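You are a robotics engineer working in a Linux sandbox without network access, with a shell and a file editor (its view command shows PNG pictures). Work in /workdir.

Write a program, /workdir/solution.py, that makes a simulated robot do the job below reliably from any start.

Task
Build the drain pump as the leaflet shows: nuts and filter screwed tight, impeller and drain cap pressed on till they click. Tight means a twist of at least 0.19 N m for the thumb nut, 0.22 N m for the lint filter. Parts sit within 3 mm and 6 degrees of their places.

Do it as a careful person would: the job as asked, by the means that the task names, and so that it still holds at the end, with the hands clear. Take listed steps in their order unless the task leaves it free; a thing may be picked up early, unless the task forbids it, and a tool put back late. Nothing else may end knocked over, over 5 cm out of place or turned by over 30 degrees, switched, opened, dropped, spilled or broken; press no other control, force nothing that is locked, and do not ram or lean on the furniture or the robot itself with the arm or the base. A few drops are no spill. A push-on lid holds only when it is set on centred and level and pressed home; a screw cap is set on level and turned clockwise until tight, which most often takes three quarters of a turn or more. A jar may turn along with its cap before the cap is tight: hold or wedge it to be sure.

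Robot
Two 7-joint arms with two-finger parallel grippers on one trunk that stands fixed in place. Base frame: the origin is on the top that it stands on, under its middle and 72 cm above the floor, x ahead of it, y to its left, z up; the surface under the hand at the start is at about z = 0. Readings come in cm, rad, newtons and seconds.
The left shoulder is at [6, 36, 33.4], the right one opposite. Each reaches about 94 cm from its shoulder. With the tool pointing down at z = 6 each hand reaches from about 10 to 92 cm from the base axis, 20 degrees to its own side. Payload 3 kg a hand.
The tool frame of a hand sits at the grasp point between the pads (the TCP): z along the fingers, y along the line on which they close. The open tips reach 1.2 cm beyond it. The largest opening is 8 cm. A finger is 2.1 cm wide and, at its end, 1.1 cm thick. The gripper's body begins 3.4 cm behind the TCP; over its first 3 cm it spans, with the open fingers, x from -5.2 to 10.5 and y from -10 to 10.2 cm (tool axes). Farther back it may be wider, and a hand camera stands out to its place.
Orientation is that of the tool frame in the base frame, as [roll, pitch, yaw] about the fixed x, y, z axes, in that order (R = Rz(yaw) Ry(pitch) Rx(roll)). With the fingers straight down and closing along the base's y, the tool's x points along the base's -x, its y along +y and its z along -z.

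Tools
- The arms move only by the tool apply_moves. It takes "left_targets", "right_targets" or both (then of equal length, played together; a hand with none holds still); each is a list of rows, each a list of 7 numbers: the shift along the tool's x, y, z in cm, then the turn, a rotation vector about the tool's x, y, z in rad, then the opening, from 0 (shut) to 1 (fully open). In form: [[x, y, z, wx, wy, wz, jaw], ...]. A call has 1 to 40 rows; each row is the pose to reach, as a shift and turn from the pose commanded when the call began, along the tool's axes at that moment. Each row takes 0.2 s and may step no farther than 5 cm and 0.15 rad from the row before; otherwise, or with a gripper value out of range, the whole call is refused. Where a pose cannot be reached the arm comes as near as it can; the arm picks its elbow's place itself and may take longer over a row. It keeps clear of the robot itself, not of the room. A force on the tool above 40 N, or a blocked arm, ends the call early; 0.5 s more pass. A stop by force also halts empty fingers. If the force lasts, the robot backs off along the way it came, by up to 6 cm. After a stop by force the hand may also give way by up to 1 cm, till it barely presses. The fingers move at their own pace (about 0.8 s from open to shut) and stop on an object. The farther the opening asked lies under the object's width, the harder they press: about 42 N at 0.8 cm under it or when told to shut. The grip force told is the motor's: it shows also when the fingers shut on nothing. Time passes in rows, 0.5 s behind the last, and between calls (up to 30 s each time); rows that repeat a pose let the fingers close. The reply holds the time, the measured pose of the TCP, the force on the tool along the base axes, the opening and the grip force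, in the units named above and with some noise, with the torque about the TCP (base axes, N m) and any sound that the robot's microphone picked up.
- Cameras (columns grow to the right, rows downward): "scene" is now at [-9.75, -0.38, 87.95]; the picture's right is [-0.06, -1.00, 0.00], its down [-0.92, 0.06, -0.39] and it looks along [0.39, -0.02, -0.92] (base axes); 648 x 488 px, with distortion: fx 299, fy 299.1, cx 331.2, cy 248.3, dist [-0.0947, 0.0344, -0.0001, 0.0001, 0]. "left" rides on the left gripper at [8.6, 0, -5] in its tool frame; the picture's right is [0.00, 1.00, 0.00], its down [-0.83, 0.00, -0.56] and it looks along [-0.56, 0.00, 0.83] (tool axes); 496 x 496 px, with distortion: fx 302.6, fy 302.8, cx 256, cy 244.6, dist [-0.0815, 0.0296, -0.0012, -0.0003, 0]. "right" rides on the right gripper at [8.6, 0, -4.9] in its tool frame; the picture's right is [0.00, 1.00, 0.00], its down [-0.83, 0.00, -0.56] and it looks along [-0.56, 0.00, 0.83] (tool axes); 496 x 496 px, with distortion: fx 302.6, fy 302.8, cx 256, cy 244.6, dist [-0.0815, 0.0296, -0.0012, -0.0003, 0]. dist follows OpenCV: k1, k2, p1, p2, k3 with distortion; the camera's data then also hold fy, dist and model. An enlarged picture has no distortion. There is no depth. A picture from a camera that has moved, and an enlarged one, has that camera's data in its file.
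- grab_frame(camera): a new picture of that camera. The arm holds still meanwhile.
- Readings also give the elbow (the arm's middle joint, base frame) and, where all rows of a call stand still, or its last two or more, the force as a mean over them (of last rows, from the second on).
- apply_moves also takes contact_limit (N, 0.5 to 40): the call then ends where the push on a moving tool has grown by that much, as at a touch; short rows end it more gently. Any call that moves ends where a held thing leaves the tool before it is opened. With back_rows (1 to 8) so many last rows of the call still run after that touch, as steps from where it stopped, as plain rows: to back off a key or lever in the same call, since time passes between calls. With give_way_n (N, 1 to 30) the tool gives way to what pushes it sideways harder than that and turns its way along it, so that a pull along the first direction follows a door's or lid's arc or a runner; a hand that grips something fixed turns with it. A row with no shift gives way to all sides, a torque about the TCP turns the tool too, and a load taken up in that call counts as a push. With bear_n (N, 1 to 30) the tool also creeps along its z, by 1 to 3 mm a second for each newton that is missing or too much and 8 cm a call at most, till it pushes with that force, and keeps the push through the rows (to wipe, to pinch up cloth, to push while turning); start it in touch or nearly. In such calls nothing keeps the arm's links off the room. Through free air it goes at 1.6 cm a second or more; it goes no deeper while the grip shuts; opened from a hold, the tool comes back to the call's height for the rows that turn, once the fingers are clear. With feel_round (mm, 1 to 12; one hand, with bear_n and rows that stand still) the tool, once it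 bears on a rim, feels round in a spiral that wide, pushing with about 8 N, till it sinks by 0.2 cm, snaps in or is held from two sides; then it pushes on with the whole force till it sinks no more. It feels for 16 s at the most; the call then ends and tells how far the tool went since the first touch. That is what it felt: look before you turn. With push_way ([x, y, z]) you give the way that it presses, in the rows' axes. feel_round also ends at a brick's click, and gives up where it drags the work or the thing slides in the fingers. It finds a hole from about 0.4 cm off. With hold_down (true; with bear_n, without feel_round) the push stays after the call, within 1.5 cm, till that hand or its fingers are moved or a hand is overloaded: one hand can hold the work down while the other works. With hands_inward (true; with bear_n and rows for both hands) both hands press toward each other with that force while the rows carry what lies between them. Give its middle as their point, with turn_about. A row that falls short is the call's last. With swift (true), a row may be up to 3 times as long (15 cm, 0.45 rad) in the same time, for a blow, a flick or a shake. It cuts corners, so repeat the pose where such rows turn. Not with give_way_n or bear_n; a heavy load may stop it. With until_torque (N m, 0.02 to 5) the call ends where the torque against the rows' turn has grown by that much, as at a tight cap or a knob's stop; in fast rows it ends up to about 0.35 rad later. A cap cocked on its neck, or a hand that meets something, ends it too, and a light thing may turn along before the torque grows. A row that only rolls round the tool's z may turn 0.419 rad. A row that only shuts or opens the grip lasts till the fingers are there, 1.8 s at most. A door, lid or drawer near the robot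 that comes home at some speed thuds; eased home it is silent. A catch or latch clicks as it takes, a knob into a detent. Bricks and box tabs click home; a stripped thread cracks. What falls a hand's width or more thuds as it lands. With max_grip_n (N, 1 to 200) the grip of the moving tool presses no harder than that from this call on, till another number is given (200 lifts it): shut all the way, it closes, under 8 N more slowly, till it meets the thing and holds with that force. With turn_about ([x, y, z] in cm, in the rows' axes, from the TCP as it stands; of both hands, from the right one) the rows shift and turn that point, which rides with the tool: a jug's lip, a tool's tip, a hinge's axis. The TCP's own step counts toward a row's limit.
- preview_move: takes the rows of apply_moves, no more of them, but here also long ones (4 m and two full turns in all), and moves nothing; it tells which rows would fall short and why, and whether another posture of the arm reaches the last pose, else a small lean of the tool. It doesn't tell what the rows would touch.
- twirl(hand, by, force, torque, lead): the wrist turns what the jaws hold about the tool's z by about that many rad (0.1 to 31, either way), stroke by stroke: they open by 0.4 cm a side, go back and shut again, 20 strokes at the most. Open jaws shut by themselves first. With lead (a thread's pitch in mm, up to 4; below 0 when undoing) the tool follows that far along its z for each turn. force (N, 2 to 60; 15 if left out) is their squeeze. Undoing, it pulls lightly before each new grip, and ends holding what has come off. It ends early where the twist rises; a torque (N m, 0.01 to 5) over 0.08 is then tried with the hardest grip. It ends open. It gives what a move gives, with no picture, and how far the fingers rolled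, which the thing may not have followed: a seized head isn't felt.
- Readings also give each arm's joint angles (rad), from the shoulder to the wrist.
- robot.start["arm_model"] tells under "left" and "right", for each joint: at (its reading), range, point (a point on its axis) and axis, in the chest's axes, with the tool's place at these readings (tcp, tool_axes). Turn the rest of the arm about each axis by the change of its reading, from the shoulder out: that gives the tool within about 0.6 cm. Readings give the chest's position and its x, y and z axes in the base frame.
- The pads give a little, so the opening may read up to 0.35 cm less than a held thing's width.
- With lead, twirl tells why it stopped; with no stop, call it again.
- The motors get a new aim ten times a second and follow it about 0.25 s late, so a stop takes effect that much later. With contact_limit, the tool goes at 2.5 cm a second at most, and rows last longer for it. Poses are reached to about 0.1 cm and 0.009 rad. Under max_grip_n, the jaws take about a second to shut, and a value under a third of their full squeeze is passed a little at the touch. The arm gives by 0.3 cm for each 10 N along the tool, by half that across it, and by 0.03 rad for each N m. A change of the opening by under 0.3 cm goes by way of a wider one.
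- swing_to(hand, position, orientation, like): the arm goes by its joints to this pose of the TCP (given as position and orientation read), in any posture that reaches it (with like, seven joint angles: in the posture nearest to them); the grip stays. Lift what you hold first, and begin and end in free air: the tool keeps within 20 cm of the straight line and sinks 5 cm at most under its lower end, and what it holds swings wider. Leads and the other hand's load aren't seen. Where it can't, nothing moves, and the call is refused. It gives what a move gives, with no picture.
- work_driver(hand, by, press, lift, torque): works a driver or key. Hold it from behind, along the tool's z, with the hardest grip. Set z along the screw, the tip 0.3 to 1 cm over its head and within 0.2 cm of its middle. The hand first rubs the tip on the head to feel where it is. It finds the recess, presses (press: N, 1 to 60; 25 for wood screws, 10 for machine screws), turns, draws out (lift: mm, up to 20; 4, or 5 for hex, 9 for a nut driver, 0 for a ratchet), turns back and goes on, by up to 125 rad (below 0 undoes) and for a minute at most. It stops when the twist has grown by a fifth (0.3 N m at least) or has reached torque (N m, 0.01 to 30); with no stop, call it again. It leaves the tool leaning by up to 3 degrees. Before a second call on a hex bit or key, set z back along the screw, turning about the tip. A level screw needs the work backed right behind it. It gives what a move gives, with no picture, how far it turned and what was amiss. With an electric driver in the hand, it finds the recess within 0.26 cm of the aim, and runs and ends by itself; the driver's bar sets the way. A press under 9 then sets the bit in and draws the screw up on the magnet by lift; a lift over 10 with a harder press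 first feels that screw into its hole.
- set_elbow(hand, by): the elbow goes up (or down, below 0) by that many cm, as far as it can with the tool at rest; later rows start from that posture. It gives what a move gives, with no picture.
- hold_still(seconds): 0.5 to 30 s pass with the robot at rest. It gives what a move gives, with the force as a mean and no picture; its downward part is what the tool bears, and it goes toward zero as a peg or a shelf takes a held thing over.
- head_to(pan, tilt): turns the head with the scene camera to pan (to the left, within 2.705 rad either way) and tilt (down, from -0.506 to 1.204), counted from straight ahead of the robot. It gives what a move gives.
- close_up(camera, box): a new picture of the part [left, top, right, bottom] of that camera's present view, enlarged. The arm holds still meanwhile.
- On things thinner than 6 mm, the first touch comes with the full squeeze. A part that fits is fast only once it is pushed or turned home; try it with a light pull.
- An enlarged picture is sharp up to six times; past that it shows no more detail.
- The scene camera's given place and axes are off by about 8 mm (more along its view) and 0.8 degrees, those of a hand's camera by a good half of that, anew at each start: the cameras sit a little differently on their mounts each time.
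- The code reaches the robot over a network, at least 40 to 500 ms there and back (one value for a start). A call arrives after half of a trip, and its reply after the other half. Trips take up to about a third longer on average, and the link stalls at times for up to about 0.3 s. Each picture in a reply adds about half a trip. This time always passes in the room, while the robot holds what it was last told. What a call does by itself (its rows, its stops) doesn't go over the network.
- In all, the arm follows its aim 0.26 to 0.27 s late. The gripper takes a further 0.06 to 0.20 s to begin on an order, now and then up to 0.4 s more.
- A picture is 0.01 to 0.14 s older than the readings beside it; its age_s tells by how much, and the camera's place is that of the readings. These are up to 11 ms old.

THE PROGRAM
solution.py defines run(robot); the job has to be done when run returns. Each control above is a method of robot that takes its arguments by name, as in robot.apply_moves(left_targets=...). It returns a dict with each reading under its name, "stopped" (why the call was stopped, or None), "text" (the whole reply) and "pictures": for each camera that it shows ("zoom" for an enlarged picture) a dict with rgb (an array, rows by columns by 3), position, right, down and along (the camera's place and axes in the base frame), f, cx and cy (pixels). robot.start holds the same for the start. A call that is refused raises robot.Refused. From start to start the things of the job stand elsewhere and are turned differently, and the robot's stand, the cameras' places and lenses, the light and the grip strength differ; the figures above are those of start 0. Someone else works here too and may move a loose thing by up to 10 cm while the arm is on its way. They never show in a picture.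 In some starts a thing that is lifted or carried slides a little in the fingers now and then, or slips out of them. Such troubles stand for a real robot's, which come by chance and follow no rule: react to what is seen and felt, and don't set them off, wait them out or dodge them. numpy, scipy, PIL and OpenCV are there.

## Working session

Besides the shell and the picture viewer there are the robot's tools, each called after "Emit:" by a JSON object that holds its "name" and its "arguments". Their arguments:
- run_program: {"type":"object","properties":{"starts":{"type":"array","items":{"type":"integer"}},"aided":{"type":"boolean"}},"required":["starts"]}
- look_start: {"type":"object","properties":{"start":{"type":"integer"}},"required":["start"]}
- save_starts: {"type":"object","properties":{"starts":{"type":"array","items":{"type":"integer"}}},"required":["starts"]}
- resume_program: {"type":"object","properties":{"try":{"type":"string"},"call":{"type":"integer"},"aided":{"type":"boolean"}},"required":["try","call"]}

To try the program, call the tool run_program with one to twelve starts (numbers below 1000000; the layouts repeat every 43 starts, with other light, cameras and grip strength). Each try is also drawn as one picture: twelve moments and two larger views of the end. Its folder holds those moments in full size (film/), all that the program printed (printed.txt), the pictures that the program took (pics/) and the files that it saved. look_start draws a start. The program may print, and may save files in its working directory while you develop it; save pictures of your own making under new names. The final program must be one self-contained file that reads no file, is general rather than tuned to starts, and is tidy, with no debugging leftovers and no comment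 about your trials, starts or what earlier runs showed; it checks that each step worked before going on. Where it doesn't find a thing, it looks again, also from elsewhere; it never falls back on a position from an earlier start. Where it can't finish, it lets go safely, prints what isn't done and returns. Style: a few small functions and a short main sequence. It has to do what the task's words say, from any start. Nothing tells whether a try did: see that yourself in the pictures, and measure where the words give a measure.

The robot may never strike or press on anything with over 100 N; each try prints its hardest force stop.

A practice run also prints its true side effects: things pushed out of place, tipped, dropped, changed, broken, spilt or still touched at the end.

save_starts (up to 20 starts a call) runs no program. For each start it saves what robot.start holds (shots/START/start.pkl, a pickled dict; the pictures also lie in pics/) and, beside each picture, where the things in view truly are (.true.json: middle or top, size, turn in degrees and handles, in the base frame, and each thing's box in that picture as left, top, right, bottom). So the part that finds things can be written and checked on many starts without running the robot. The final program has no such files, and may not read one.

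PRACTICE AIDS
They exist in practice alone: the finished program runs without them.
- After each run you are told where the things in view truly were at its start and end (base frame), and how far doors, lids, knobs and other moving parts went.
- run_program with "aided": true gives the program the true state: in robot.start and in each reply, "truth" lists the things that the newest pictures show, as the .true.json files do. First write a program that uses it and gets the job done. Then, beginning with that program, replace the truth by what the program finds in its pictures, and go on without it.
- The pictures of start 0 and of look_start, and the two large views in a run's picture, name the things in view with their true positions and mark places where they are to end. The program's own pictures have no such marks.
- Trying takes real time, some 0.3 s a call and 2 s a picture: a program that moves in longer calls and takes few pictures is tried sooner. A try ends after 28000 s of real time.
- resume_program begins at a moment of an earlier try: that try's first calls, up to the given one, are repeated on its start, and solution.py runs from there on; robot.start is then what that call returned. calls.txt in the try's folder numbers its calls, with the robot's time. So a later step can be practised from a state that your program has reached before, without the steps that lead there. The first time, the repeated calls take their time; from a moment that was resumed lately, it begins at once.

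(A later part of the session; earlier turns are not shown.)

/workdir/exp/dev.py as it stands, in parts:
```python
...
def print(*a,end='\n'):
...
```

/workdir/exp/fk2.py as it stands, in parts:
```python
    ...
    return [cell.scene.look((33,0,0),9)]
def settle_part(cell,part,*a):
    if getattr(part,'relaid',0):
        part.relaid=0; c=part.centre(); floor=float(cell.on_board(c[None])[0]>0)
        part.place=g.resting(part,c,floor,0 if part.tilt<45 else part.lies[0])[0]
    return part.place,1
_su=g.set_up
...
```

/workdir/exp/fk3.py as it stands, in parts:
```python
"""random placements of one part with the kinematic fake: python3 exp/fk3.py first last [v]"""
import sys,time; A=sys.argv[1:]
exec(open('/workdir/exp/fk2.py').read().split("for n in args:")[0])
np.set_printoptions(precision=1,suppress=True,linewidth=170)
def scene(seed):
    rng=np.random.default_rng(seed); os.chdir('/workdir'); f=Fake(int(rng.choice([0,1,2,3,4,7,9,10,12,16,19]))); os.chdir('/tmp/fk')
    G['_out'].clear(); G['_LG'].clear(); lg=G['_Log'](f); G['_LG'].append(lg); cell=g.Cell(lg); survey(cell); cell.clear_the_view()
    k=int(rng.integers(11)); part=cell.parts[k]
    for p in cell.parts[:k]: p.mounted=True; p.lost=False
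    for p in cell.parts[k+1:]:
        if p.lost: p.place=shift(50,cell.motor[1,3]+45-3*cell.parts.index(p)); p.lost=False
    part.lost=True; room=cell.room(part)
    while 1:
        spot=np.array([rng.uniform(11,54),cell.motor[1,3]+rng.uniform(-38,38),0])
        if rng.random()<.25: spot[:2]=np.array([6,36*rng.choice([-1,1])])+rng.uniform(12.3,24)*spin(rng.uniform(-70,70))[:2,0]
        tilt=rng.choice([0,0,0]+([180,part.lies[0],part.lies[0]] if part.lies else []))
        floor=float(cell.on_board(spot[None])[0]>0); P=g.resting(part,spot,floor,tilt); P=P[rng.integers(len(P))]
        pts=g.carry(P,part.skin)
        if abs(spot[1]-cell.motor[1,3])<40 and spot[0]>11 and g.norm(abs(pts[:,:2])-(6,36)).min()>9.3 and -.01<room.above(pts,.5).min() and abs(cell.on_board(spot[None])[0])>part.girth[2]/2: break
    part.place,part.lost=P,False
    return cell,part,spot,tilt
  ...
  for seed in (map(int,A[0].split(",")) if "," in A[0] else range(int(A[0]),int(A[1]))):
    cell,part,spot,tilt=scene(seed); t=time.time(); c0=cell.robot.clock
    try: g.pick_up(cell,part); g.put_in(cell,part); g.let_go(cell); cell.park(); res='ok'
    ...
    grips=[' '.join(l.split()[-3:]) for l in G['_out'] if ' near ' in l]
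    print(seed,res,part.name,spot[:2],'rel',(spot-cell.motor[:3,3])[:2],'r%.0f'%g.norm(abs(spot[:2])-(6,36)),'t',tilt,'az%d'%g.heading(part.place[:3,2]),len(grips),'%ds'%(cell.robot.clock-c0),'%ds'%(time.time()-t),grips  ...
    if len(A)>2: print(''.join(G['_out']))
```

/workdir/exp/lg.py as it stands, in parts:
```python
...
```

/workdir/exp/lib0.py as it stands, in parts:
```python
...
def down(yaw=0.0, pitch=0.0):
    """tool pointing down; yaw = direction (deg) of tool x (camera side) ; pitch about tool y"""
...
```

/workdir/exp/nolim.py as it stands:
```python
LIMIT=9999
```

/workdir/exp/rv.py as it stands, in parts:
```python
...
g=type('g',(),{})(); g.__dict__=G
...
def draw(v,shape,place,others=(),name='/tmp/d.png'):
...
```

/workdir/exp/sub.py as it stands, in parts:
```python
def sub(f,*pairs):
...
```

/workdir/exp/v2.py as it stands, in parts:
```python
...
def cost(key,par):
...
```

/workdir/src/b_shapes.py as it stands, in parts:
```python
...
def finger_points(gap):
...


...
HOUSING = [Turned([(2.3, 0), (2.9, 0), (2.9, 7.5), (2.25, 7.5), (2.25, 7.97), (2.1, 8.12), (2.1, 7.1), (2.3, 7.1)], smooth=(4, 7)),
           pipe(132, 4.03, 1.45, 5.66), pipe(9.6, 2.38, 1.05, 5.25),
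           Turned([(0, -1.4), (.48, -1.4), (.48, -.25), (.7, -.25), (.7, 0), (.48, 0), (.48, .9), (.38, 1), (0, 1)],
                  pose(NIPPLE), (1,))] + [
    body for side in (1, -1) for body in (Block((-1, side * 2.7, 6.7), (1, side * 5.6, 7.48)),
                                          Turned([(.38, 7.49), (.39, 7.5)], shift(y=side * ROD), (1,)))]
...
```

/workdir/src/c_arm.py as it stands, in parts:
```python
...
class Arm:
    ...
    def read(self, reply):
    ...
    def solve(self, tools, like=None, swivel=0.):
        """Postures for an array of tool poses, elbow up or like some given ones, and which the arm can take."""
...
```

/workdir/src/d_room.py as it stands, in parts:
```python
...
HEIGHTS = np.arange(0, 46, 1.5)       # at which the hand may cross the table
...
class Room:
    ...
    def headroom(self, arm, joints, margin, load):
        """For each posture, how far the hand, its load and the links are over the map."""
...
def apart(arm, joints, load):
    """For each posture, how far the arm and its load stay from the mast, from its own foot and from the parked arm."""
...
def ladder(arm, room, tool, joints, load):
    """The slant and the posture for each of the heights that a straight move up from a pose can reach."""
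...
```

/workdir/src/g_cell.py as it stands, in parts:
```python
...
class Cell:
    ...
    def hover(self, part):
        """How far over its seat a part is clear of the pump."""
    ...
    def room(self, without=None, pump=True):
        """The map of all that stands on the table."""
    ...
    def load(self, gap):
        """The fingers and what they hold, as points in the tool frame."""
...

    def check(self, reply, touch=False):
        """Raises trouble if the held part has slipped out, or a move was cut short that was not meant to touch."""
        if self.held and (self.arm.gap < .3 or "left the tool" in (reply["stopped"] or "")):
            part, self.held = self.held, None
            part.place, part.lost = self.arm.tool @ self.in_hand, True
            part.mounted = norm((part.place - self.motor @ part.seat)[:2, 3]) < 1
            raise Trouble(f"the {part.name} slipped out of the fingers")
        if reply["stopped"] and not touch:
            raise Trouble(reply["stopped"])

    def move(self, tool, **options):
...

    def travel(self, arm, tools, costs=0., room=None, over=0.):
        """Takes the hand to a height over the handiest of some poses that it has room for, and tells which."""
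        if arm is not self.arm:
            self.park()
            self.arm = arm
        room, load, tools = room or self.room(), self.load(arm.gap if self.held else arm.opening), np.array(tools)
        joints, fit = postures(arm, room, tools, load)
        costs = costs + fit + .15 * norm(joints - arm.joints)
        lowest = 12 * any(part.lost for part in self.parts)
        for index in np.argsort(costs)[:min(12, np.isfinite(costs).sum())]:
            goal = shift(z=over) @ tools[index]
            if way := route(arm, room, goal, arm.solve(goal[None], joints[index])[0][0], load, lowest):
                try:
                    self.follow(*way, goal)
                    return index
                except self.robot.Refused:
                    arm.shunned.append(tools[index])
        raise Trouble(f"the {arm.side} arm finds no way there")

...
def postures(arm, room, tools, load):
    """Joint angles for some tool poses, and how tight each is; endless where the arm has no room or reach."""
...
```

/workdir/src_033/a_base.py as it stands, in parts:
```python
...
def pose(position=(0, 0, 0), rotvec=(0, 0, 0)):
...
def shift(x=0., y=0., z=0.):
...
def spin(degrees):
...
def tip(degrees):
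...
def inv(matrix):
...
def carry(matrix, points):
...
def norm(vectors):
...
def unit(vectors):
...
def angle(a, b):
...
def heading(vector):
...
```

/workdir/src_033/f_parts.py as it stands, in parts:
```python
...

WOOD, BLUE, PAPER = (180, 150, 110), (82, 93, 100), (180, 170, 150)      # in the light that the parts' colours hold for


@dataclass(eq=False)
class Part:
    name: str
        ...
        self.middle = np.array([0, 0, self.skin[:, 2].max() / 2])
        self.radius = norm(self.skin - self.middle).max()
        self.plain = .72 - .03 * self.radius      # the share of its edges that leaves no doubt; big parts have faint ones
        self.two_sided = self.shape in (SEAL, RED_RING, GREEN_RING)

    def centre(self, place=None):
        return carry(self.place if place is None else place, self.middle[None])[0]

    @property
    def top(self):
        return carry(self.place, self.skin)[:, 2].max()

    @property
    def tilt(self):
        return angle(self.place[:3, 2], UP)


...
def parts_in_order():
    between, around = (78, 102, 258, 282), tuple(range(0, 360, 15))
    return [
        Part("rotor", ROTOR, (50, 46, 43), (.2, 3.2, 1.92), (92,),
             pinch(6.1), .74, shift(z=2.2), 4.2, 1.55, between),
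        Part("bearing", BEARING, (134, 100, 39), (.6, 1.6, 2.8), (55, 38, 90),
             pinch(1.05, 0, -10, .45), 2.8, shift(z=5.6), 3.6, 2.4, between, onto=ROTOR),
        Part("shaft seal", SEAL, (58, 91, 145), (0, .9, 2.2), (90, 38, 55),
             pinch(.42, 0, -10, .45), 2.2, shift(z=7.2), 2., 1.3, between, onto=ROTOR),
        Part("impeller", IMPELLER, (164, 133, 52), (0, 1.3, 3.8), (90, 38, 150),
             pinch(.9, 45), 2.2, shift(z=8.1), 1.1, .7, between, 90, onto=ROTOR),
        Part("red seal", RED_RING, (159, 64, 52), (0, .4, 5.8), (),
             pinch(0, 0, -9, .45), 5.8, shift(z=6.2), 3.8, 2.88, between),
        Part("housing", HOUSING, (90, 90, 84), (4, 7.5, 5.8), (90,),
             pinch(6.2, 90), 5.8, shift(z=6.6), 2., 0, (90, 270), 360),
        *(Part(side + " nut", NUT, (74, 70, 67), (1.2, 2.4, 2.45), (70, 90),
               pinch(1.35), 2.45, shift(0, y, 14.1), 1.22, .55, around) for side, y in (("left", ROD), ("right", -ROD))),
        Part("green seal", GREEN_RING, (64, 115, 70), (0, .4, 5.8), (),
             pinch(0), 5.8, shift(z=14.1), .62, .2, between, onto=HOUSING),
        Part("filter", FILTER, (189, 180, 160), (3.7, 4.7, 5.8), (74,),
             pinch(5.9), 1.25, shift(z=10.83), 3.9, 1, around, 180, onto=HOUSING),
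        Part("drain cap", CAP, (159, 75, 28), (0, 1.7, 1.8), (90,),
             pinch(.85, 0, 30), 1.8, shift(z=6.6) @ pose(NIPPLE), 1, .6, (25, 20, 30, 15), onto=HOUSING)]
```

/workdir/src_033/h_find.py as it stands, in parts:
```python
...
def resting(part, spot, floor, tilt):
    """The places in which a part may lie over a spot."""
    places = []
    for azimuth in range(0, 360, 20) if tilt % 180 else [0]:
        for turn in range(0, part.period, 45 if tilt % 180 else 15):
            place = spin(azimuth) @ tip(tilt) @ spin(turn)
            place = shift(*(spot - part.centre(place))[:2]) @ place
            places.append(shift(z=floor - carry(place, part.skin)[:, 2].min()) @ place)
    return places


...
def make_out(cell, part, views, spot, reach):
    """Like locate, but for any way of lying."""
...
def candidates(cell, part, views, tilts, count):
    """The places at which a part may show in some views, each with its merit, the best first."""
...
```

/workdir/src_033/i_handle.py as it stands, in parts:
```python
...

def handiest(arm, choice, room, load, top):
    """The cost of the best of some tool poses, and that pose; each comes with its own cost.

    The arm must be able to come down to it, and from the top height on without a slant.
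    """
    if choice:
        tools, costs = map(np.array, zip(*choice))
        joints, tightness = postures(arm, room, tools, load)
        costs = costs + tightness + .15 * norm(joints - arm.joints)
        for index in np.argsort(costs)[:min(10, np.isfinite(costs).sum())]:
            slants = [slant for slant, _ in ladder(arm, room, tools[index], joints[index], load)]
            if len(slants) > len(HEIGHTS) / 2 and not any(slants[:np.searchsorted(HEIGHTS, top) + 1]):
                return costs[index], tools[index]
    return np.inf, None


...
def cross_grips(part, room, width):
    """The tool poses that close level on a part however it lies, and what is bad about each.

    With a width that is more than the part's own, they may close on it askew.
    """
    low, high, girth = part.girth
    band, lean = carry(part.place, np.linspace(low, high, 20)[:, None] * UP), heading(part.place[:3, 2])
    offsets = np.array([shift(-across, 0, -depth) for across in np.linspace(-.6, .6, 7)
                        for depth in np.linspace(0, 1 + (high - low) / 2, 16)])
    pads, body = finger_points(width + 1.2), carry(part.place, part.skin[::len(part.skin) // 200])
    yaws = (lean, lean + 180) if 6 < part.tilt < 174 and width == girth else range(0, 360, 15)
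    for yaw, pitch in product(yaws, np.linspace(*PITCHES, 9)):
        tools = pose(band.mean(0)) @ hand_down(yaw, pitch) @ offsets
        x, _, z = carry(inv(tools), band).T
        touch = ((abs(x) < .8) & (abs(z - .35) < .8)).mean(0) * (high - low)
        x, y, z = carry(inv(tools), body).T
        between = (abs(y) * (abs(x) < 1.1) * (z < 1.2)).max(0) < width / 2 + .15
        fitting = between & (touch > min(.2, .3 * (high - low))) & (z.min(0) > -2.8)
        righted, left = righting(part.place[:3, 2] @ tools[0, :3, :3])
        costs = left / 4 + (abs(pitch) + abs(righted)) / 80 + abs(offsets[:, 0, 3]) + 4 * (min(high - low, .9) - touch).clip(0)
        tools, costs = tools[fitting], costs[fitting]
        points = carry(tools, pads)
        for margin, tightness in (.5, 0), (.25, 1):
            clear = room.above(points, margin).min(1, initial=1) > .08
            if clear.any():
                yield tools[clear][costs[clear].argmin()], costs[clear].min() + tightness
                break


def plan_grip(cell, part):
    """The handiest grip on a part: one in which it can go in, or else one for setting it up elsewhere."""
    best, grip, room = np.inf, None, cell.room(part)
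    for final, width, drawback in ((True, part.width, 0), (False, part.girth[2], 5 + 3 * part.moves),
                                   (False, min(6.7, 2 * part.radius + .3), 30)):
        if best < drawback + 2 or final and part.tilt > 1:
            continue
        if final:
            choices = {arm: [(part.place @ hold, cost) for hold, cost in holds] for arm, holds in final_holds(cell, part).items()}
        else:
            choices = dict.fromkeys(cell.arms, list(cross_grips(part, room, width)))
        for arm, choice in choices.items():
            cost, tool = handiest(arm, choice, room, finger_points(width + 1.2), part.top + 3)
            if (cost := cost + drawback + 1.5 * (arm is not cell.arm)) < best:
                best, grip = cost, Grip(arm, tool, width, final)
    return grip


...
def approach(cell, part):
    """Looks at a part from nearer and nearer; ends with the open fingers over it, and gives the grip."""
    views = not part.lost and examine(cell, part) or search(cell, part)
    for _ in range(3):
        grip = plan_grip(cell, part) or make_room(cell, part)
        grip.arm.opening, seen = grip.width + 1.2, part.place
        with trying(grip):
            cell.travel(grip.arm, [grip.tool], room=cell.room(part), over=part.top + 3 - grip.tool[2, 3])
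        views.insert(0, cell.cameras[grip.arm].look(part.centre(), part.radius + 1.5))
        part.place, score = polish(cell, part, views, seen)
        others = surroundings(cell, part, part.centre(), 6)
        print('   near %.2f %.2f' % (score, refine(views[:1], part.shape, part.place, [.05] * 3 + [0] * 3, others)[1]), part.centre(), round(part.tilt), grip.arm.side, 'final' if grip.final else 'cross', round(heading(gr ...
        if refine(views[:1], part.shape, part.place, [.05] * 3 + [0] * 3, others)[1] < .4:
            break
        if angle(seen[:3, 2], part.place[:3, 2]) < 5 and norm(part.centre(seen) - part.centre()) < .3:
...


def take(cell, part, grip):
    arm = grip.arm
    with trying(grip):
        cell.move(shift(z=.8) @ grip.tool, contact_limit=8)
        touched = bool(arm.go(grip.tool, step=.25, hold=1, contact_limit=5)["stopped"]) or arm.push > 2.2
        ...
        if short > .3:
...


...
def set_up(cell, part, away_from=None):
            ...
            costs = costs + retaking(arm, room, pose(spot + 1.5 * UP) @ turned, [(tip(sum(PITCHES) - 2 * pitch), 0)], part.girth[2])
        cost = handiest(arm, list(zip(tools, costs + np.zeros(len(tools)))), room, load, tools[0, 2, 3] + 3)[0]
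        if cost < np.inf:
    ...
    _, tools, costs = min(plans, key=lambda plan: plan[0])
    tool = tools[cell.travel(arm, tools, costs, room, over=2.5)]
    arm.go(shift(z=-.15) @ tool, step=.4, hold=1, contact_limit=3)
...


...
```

```bash
cd /workdir; cat > /tmp/e1.py <<'EOF'
exec(open('/workdir/exp/sub.py').read())
sub('g_cell.py',
('''    def travel(self, arm, tools, costs=0., room=None, over=0.):
        """Takes the hand to a height over the handiest of some poses that it has room for, and tells which."""''',
'''    def travel(self, arm, tools, costs=0., part=None):
        """Takes the hand to the handiest of some poses that it has room for, or to just before it, and tells which.

        It stops before a pose in which a part is to be taken or put down.
        """'''),
('''room, load, tools = room or self.room(), self.load''','''room, load, tools = self.room(), self.load'''),
('''postures(arm, room, tools, load)
        costs = costs + fit''','''postures(arm, self.room(part) if part else room, tools, load)
        costs = costs + fit'''),
('goal = shift(z=over) @ tools[index]','goal = self.before(tools[index], part) if part else tools[index]'),
('''    def check(self, reply''','''    def before(self, tool, part):
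        """From where the hand comes to put a part down, or, along its fingers, to take one."""
        if part is self.held:
            return shift(z=3) @ tool
        return tool @ shift(z=min(0, carry(inv(tool) @ part.place, part.skin)[:, 2].min()) - 3)

    def check(self, reply'''))
sub('i_handle.py',
('''def handiest(arm, choice, room, load, top):
    """The cost of the best of some tool poses, and that pose; each comes with its own cost.

    The arm must be able to come down to it, and from the top height on without a slant.
    """''','''def handiest(cell, part, arm, choice, room, load):
    """The cost of the best of some tool poses at a part that an arm can come down to, and that pose; each has its own cost."""'''),
('''            slants = [slant for slant, _ in ladder(arm, room, tools[index], joints[index], load)]
            if len(slants) > len(HEIGHTS) / 2 and not any(slants[:np.searchsorted(HEIGHTS, top) + 1]):
                return costs[index], tools[index]
''','''            hover = cell.before(tools[index], part)
            posture, possible = arm.solve(hover[None], joints[index])
            if possible[0] and min(room.headroom(arm, posture, .25, load), apart(arm, posture, load)) > 0:
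                if len(ladder(arm, room, hover, posture[0], load)) > len(HEIGHTS) / 2:
                    return costs[index], tools[index]
'''),
('''        points = carry(tools, pads)
''','''        points, off_foot = carry(tools, pads), norm(abs(tools[:, :2, 3]) - (6, 36)).clip(0, 18)
'''),
('''                yield tools[clear][costs[clear].argmin()], costs[clear].min() + tightness
''','''                for best in {np.where(clear, costs - pull * off_foot, np.inf).argmin() for pull in (0, 2, 8)}:
                    yield tools[best], costs[best] + tightness
'''),
('handiest(arm, choice, room, finger_points(width + 1.2), part.top + 3)','handiest(cell, part, arm, choice, room, finger_points(width + 1.2))'),
('cell.travel(grip.arm, [grip.tool], room=cell.room(part), over=part.top + 3 - grip.tool[2, 3])','cell.travel(grip.arm, [grip.tool], part=part)'),
('cell.move(shift(z=.8) @ grip.tool, contact_limit=8)','cell.move(grip.tool @ shift(z=-.9), contact_limit=8)'),
('handiest(arm, list(zip(tools, costs + np.zeros(len(tools)))), room, load, tools[0, 2, 3] + 3)[0]','handiest(cell, part, arm, list(zip(tools, costs + np.zeros(len(tools)))), room, load)[0]'),
('cell.travel(arm, tools, costs, room, over=2.5)','cell.travel(arm, tools, costs, part)'))
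sub('f_parts.py',
('''    @property
    def top(self):
        return carry(self.place, self.skin)[:, 2].max()

''',''))
sub('h_find.py',
('''    places = []
    for azimuth in range(0, 360, 20) if tilt % 180 else [0]:
        for turn in range(0, part.period, 45 if tilt % 180 else 15):
            place = spin(azimuth) @ tip(tilt) @ spin(turn)
            place = shift(*(spot - part.centre(place))[:2]) @ place
            places.append(shift(z=floor - carry(place, part.skin)[:, 2].min()) @ place)
''','''    places, ways = [], product([tilt], range(0, part.period, 45 if tilt % 180 else 15))
    for (lean, turn), azimuth in product(SPRAWLS if part.shape is HOUSING and tilt == 90 else ways,
                                         range(0, 360, 20) if tilt % 180 else [0]):
        place = spin(azimuth) @ tip(lean) @ spin(turn)
        place = shift(*(spot - part.centre(place))[:2]) @ place
        places.append(shift(z=floor - carry(place, part.skin)[:, 2].min()) @ place)
'''))
sub('f_parts.py',
('''
@dataclass(eq=False)''','''# The tilts and turns in which the housing can lie on its side, on its pipes and ears.
SPRAWLS = ((113, 170), (73, 50), (68, -72), (68, 88), (63, 178), (79, 174), (115, 21), (119, -21), (142, -21), (90, -132), (43, -130))


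@dataclass(eq=False)'''),
('(3.7, 4.7, 5.8), (74,)','(3.7, 4.7, 5.8), (74, 132)'))
s=open('/workdir/src/f_parts.py').read().replace('colours hold for\n\n#','colours hold for\n#'); open('/workdir/src/f_parts.py','w').write(s)
EOF
python3 /tmp/e1.py; grep -n "\.top\b" src/*.py; ./mk.sh exp/nolim.py; cat > /tmp/h.py <<'EOF'
exec(open('/workdir/exp/rv.py').read())
cell,view=load('033_start145',313); part=cell.parts[5]; part.lost=True
for c in (313,358,360,363):
    v=view(c); t=time.time()
    for place,score in g.candidates(cell,part,[v],(20,180,90),4)[:1]: print(c,'%.2f'%score,part.centre(place),round(g.angle(place[:3,2],g.UP)),round(time.time()-t))
    if c==358: print(draw(v,part.shape,place)); pickle.dump(place,open('/tmp/hp.pkl','wb'))
for run,call,k in (('033_start141',89,1),('033_start139',672,9),('033_start139',351,6),('033_start142',55,0)):
    cell,view=load(run,call); part=cell.parts[k]; v=view(call)
    if part.lost: part.place=g.pose((16.2,-43.4,0))@g.spin(21); part.lost=False
    else: part.place=g.make_out(cell,part,[v],part.centre(),3)[0]
    t=time.time(); gr=g.plan_grip(cell,part)
    print(run,part.name,part.centre(),round(part.tilt),gr and (gr.arm.side,gr.final,gr.width,gr.tool[:3,3],round(g.heading(gr.tool[:3,0])),round(np.degrees(np.arcsin(gr.tool[2,0]))),'r%.1f'%g.norm(abs(gr.tool[:2,3])-(6,36))),round(time.time()-t,1))
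EOF
OMP_NUM_THREADS=1 python3 /tmp/h.py
```

```text
313 0.63 [ 50.41 -28.16   4.46] 68 16
358 0.52 [ 50.79 -27.89   4.24] 68 16
/tmp/d.png
360 0.61 [ 50.79 -27.91   4.21] 68 31
363 0.19 [ 50.39 -26.95   4.16] 119 78
033_start141 bearing [18.4  32.44  1.35] 90 ('left', False, 2.8, array([19.07, 32.41,  2.22]), 177, 48, 'r13.6') 3.4
033_start139 filter [ 16.2 -43.4   3.6] 0 ('right', False, 5.8, array([ 17.2 , -43.98,   4.71]), 150, 48, 'r13.8') 3.7
033_start139 left nut [ 19.03 -28.94   1.2 ] 0 ('left', False, 2.45, array([ 19.26, -28.54,   2.55]), 60, -18, 'r15.2') 4.1
033_start142 rotor [20.77 20.11  3.04] 45 ('right', False, 1.92, array([20.64, 20.06,  3.82]), -157, 29, 'r21.6') 0.5
```

```bash
cd /workdir; python3 - <<'EOF'
s=open('exp/fk2.py').read()
s=s.replace("""        part.place=g.resting(part,c,floor,0 if part.tilt<45 else part.lies[0])[0]
""","""        part.place=fall(part,floor)
""").replace("def settle_part(","""def fall(part,floor):
    com=part.middle*(.55 if part.name=='rotor' else 1); V=part.skin-com; d=-part.place[2,:3].copy(); R=part.place[:3,:3].copy(); c=part.centre()
    for it in range(900):
        v=V[(V@d).argmax()]; grad=v-d*(v@d); e=g.unit(d-(.02 if it<600 else .002)*grad/max(g.norm(grad),.3))
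        R=R@pose(rotvec=np.cross(e,d))[:3,:3]; d=e
    P=np.eye(4); P[:3,:3]=R
    if abs(R[2,2])>.999: P=spin(g.heading(R[:,0]))@pose(rotvec=(np.pi*(R[2,2]<0),0,0))
    if part.two_sided and R[2,2]<-.9: P=np.eye(4)
    P=shift(*(c-part.centre(P))[:2])@P
    return shift(z=floor-g.carry(P,part.skin)[:,2].min())@P
def settle_part(""")
open('exp/fk2.py','w').write(s)
s=open('exp/fk3.py').read()
s=s.replace("k=int(rng.integers(11)); part","k=int(rng.integers(11)) if seed<1000 else seed//1000-1; part")
s=s.replace("        floor=float(","        if seed>=1000 and part.lies: tilt=rng.choice([180]+[part.lies[0]]*5)\n        floor=float(")
s=s.replace("'t',tilt,","'t',tilt0,").replace("t=time.time(); c0","tilt0=round(part.tilt); t=time.time(); c0")
open('exp/fk3.py','w').write(s)
EOF
export OMP_NUM_THREADS=1; (timeout 560 python3 exp/fk3.py 6000 6008 > /tmp/a.txt 2>&1 &  timeout 560 python3 exp/fk3.py 6008 6016 > /tmp/b.txt 2>&1; wait); cut -c1-230 /tmp/a.txt /tmp/b.txt
```

```text
6000 FAIL there is no room for the fingers at the housing housing [24.4 28.8] rel [-6.1 16.8] r20 t 142 az119 0 10s 5s []
6001 FAIL there is no room for the fingers at the housing housing [13.4 16.5] rel [-17.1   4.5] r21 t 180 az0 0 10s 8s []
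6002 FAIL there is no room for the fingers at the housing housing [ 28.7 -22.8] rel [ -1.8 -14.8] r26 t 142 az-19 0 9s 5s []
6003 FAIL there is no room for the fingers at the housing housing [51.3 28.3] rel [20.8 26.3] r46 t 180 az0 0 9s 8s []
6004 ok housing [ 26.6 -24.1] rel [ -3.9 -36.1] r24 t 90 az0 2 62s 20s 
6005 ok housing [ 27.  -10.3] rel [ -3.5 -17.3] r33 t 90 az179 2 91s 21s 
6006 FAIL there is no room for the fingers at the housing housing [41.  -5.3] rel [ 10.5 -17.3] r47 t 180 az0 0 9s 9s []
6007 ok housing [36.4 -9.1] rel [  5.9 -16.1] r41 t 63 az0 2 73s 21s 
6008 ok housing [38.5 -8.8] rel [  8.  -15.8] r42 t 43 az26 2 66s 8s 
6009 ok housing [ 39.8 -13.1] rel [  9.3 -15.1] r41 t 68 az-180 2 87s 8s 
6010 FAIL there is no room for the fingers at the housing housing [23.4 36.3] rel [-7.1 24.3] r17 t 142 az80 0 8s 5s []
6011 FAIL there is no room for the fingers at the housing housing [ 52.7 -39. ] rel [ 27.2 -36. ] r47 t 68 az59 0 7s 7s []
6012 FAIL the left arm finds no way there housing [47.1 33.8] rel [21.6 36.8] r41 t 68 az80 0 7s 2s []
6013 FAIL there is no room for the fingers at the housing housing [ 21.  -15.7] rel [ -4.5 -12.7] r25 t 180 az0 0 9s 8s []
6014 FAIL there is no room for the fingers at the housing housing [ 32.3 -24.6] rel [  1.8 -16.6] r29 t 180 az0 0 10s 9s []
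6015 ok housing [ 28.7 -13.9] rel [  3.2 -15.9] r32 t 63 az0 3 109s 27s 
```

```bash
cd /workdir; cat runs/033_start142/out.txt | awk '($1>=52 && $1<=100) || ($1>=600 && $1<=700)' | cut -c1-150; python3 exp/lg.py 033_start142 606 616 | cut -c1-200; cat runs/033_start142/out.txt | awk '($1>=335 && $1<=400)' | cut -c1-150
```

```text
57    far 0.77 [16.98 23.28  3.49] 0
61    near 0.73 0.65 [16.99 23.28  3.49] 0 right final -70
62 Trying again: the right arm falls short
67    refind 0.58 [30.45  1.94  1.02] -0.12
70    far 0.71 [16.97 23.27  3.49] 0
74    near 0.70 0.65 [16.97 23.27  3.49] 0 right final -20
75 Trying again: the right arm falls short
80    refind 0.59 [30.44  1.94  1.02] -0.13
83    far 0.79 [16.99 23.29  3.49] 0
85    near 0.74 0.78 [16.97 23.28  3.49] 0 right cross 165
89    gap 1.76 1.92 False
94    set up [42.15 39.85  3.49] 0 -0.10
602    candidate 0.28 [ 32.79 -16.35   4.62] 0
602    candidate 0.14 [26.4  -3.64  5.61] 0
602    candidate 0.57 [ 34.14 -17.03   3.86] 74
609    far 0.65 [ 34.26 -16.93   3.77] 74
613    near 0.59 0.66 [ 34.27 -16.92   3.79] 74 left cross 149
614 Trying again: stopped in row 2 (left hand): the arm was blocked (hand on something outside); the commanded pose is now the measured one
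620    refind 0.73 [30.29  1.96  1.01] -0.83
623    far 0.61 [ 34.13 -16.8    3.59] 73
628    near 0.52 0.61 [ 34.2  -16.86   3.73] 73 left cross -31
629 Trying again: stopped in row 2 (left hand): the arm was blocked (hand on something outside); the commanded pose is now the measured one
636    refind 0.73 [30.2   1.84  1.01] 0.18
639    far 0.62 [ 34.3  -16.89   3.77] 74
643    near 0.58 0.52 [ 34.28 -16.89   3.81] 74 left cross 150
644 Trying again: stopped in row 2 (left hand): the arm was blocked (hand on something outside); the commanded pose is now the measured one
651    refind 0.74 [30.15  1.8   1.01] 0.61
654    far 0.62 [ 34.25 -16.89   3.8 ] 74
657    near 0.59 0.60 [ 34.23 -16.89   3.88] 74 left cross 149
662    gap 5.62 5.8 False
667    set up [ 35.89 -17.96   5.08] 27 -0.08
673    far 0.68 [ 37.59 -17.59   4.62] 0
677    near 0.56 0.74 [ 37.62 -17.55   4.61] 0 left final 105
681    gap 1.21 1.25 False
682 # 682 filter held t 1938.2
686    held 0.70 [-0.    0.07  0.02] [ 0.51 -0.13  0.33]
687    motor 0.52 [ 0. -0.  0.] 0.52  guide 0.62 [-0.   -0.01  6.6 ] 
689    held 0.69 [-0.02 -0.01  0.04] [-0.22  0.16 -0.08]
690    motor 0.52 [-0.   -0.02  0.  ] 0.47  guide 0.64 [ 0.   -0.01  6.6 ] 
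692    down 1.09 [-0.03 -0.04 11.93] t0.1
692 # 692 filter in t 1953.2
694    roll 19.40 q7 -3.30 [2.5, -3.4, 5.3] [-0.2, 0.09, 0.04] None 
606 swing l 0 1762.6 [33.2, 7.9, 38.02] [-180, 0, 166] F [-1.1, -0.1, -0.4] g 3.0   
607 swing l 0 1764.8 [34.13, -17.08, 18.83] [180, 0, 150] F [0.0, -0.2, 0.7] g 3.0   
608 apply l 2 1765.8 [34.14, -16.97, 18.87] [-180, 0, 150] F [-0.3, -0.9, -0.7] g 3.0   
609 close_up {'camera': 'left'}
610 apply l 1 1778.8 [34.14, -16.97, 18.87] [-180, 0, 150] F [0.4, -0.1, -0.2] g 6.99   
611 swing l 0 1781.1 [33.76, -16.65, 18.04] [180, 28, 149] F [0.4, 0.1, -0.3] g 6.99   
612 apply l 4 1782.6 [33.76, -16.58, 9.8] [-180, 28, 149] F [-0.8, -0.1, 0.4] g 6.99   
613 close_up {'camera': 'left'}
614 apply l 2 1785.7 [33.85, -16.93, 6.51] [-179, 28, 149] F [1.2, 0.1, -0.3] g 6.99  {'contact_limit': 8} he arm was blocked (hand on something outside); the commanded pose is now the measured one
615 apply l 1 1786.7 [33.85, -16.93, 6.52] [-179, 28, 149] F [0.5, -0.2, -0.4] g 7.79   
616 apply l 4 1788.1 [33.78, -16.9, 11.44] [-179, 28, 149] F [-0.6, -0.7, -0.3] g 7.79   
338    gap 5.63 5.8 False
339 # 339 red seal held t 607.2
341 Trying again: the red seal slipped out of the fingers
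346    refind 0.61 [30.4   1.96  1.03] -0.69
352    candidate 0.93 [33.04 17.37  1.22] 0
359    far 0.77 [32.78 17.16  1.22] 0
363    near 0.79 0.89 [32.79 17.17  1.21] 0 right final 40
367    gap 5.61 5.8 False
368 # 368 red seal held t 660.9
372    held 0.92 [ 0.08 -0.02  0.01] [-0.11  0.12 -0.  ]
373    motor 0.50 [-0.02  0.01 -0.  ] -0.66  
375    held 0.91 [0.04 0.02 0.04] [ 0.12  0.21 -0.  ]
376    motor 0.54 [-0.02  0.01 -0.01] -0.62  
383    down 2.81 [ 0.04 -0.03  9.  ] t0.1
388 # 388 red seal in t 685.5
392    motor 0.50 [-0.   -0.02 -0.  ] -0.65  sits 0.80 [-0.03 -0.03  6.18] t0.4
392    RESULT red seal True -0.02
392 # 392 housing t 688.0
396    far 0.54 [ 37.97 -14.05   5.08] 0
398    near 0.54 0.54 [ 37.97 -14.04   5.07] 0 right final -90
```

```bash
cd /workdir && ls && wc -l src/*.py && cat mk.sh && cat fk.sh && cat exp/dev.py
```

```text
exp
fk.sh
log.pkl
mk.sh
pics
runs
shots
solution.py
src
src_029
src_030
src_032
src_033
start0
   77 src/a_base.py
  176 src/b_shapes.py
  119 src/c_arm.py
   93 src/d_room.py
  186 src/e_sight.py
   72 src/f_parts.py
  141 src/g_cell.py
  234 src/h_find.py
  269 src/i_handle.py
  211 src/j_fit.py
   71 src/k_main.py
 1649 total
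#!/bin/sh
# mk.sh [files between the source and the dev harness]
cd /workdir; cat src/[a-y]_*.py "$@" exp/dev.py > solution.py
#!/bin/sh
# fk.sh "layouts A" "layouts B"
cd /workdir; ./mk.sh exp/nolim.py; export OMP_NUM_THREADS=1
python3 exp/fk2.py $1 > /tmp/f1.txt 2>&1 &
python3 exp/fk2.py $2 > /tmp/f2.txt 2>&1; wait
cat /tmp/f1.txt /tmp/f2.txt | sed 's/^[0-9]* //' | uniq -c | cut -c1-200 | head -${3:-60}


# ---- dev only: logs every call and reply, checkpoints, resume
import pickle as _pk, time as _tm, traceback as _tb, base64 as _b64, zlib as _zl, builtins as _bi
class _Log:
    def __init__(s,robot):
        s._r=robot; s.clock=0; s.start=robot.start; s.Refused=robot.Refused; s.n=0; s.reading=robot.start
        if _RESUME:
            s.start=dict(_RESUME['start']); s.start['pictures']={k:dict(v,rgb=np.zeros((488,648,3) if k=='scene' else (496,496,3),np.uint8)) for k,v in s.start['pictures'].items()}; s.n=_RESUME['n']; s.reading=_RESUME['reading']
        s.log=[('start',{},s._strip(s.start))]
    def _strip(s,r):
        r=dict(r)
        if 'pictures' in r: r['pictures']={k:{a:b for a,b in v.items() if a!='rgb'} for k,v in r['pictures'].items()}
        return r
    def __getattr__(s,n):
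        def call(**kw):
            if s.clock>LIMIT: raise TimeoutError
            try: r=getattr(s._r,n)(**kw)
            except s.Refused as e: s.n+=1; s.log.append((n,kw,{'refused':str(e)})); raise
            s.n+=1; s.log.append((n,kw,s._strip(r))); s.last=r
            if 'clock' in r: s.clock=r['clock']; s.reading=s._strip(r)
            return r
        return call
    def note(s,*a): s.log.append(('note',a,{}))
_RESUME=_pk.loads(_zl.decompress(_b64.b64decode(_STATE))) if '_STATE' in globals() else None
def _state(cell):
    return dict(n=cell.robot.n,reading=cell.robot.reading,motor=cell.motor,board=cell.board,leaflet=cell.leaflet,arm=cell.arm and cell.arm.side,
        parts=[(p.place,p.mounted,p.lost) for p in cell.parts],errors=[c.error for c in[*cell.cameras.values(),cell.scene]],mounts=[c.mount for c in[*cell.cameras.values(),cell.scene]],openings=[a.opening for a in cell.arms],
        held=cell.held and cell.parts.index(cell.held),in_hand=cell.in_hand)
def _restore(cell,S):
    cell.motor,cell.board,cell.leaflet,cell.in_hand=S['motor'],S['board'],S['leaflet'],S['in_hand']; cell.held=None if S['held'] is None else cell.parts[S['held']]
    for p,(a,b,c) in zip(cell.parts,S['parts']): p.place,p.mounted,p.lost=a,b,c
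    for c,e,m in zip([*cell.cameras.values(),cell.scene],S['errors'],S['mounts']): c.error,c.mount=e,m
    for a,o in zip(cell.arms,S['openings']):
        a.opening=o; a.read(S['reading'])
        if a.side==S['arm']: cell.arm=a
def checkpoint(cell,name): cell.robot.note('state',name,_state(cell)); print('#',cell.robot.n,name,'t',cell.robot.clock)
def rel(cell,P):
    Q=inv(cell.motor)@P; return '%s t%.1f'%(Q[:3,3],angle(Q[:3,2],UP))
def why(r): return (r['stopped'] or '')[:200].split('): ')[-1].split('; the comm')[0][:60]
SKIP=globals().get('SKIP',()); GO_ON=globals().get('GO_ON',True); LIMIT=globals().get('LIMIT',2300)
_out=[]
def print(*a,end='\n'):
    _out.append((str(_LG[0].n) if _LG and (not _out or _out[-1].endswith('\n')) else '')+' '+' '.join(map(str,a))+end)
    if a and str(a[0])[0] not in ' #sg' or str(a[:1])[2:7]=='start': _bi.print(_LG[0].n if _LG else '',*a,end=end)
_LG=[]; _BAD=[]
_prepare,_install,_run=prepare,install,run
def prepare(cell):
    if _RESUME: _restore(cell,_RESUME)
    else: _prepare(cell)
def install(cell,part):
    if part.name not in SKIP and (not part.mounted or part.name=='left nut' and not cell.parts[8].mounted) and part.name not in _BAD:
        checkpoint(cell,part.name)
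        try: _install(cell,part)
        except Missing as e:
            if not GO_ON: raise
            print('FAILED',e); cell.held=None; _BAD.append(part.name)
def run(robot):
    np.set_printoptions(precision=2,suppress=True,linewidth=170)
    lg=_Log(robot); t=_tm.time(); _LG.append(lg); _BAD.clear()
    try: _run(lg)
    except Exception: print(_tb.format_exc()[-500:])
    _pk.dump(lg.log,open('log.pkl','wb')); print('calls',lg.n,'clock',lg.clock,'real',round(_tm.time()-t),'cpu',round(_tm.process_time())); open('out.txt','w').write(''.join(_out))
```

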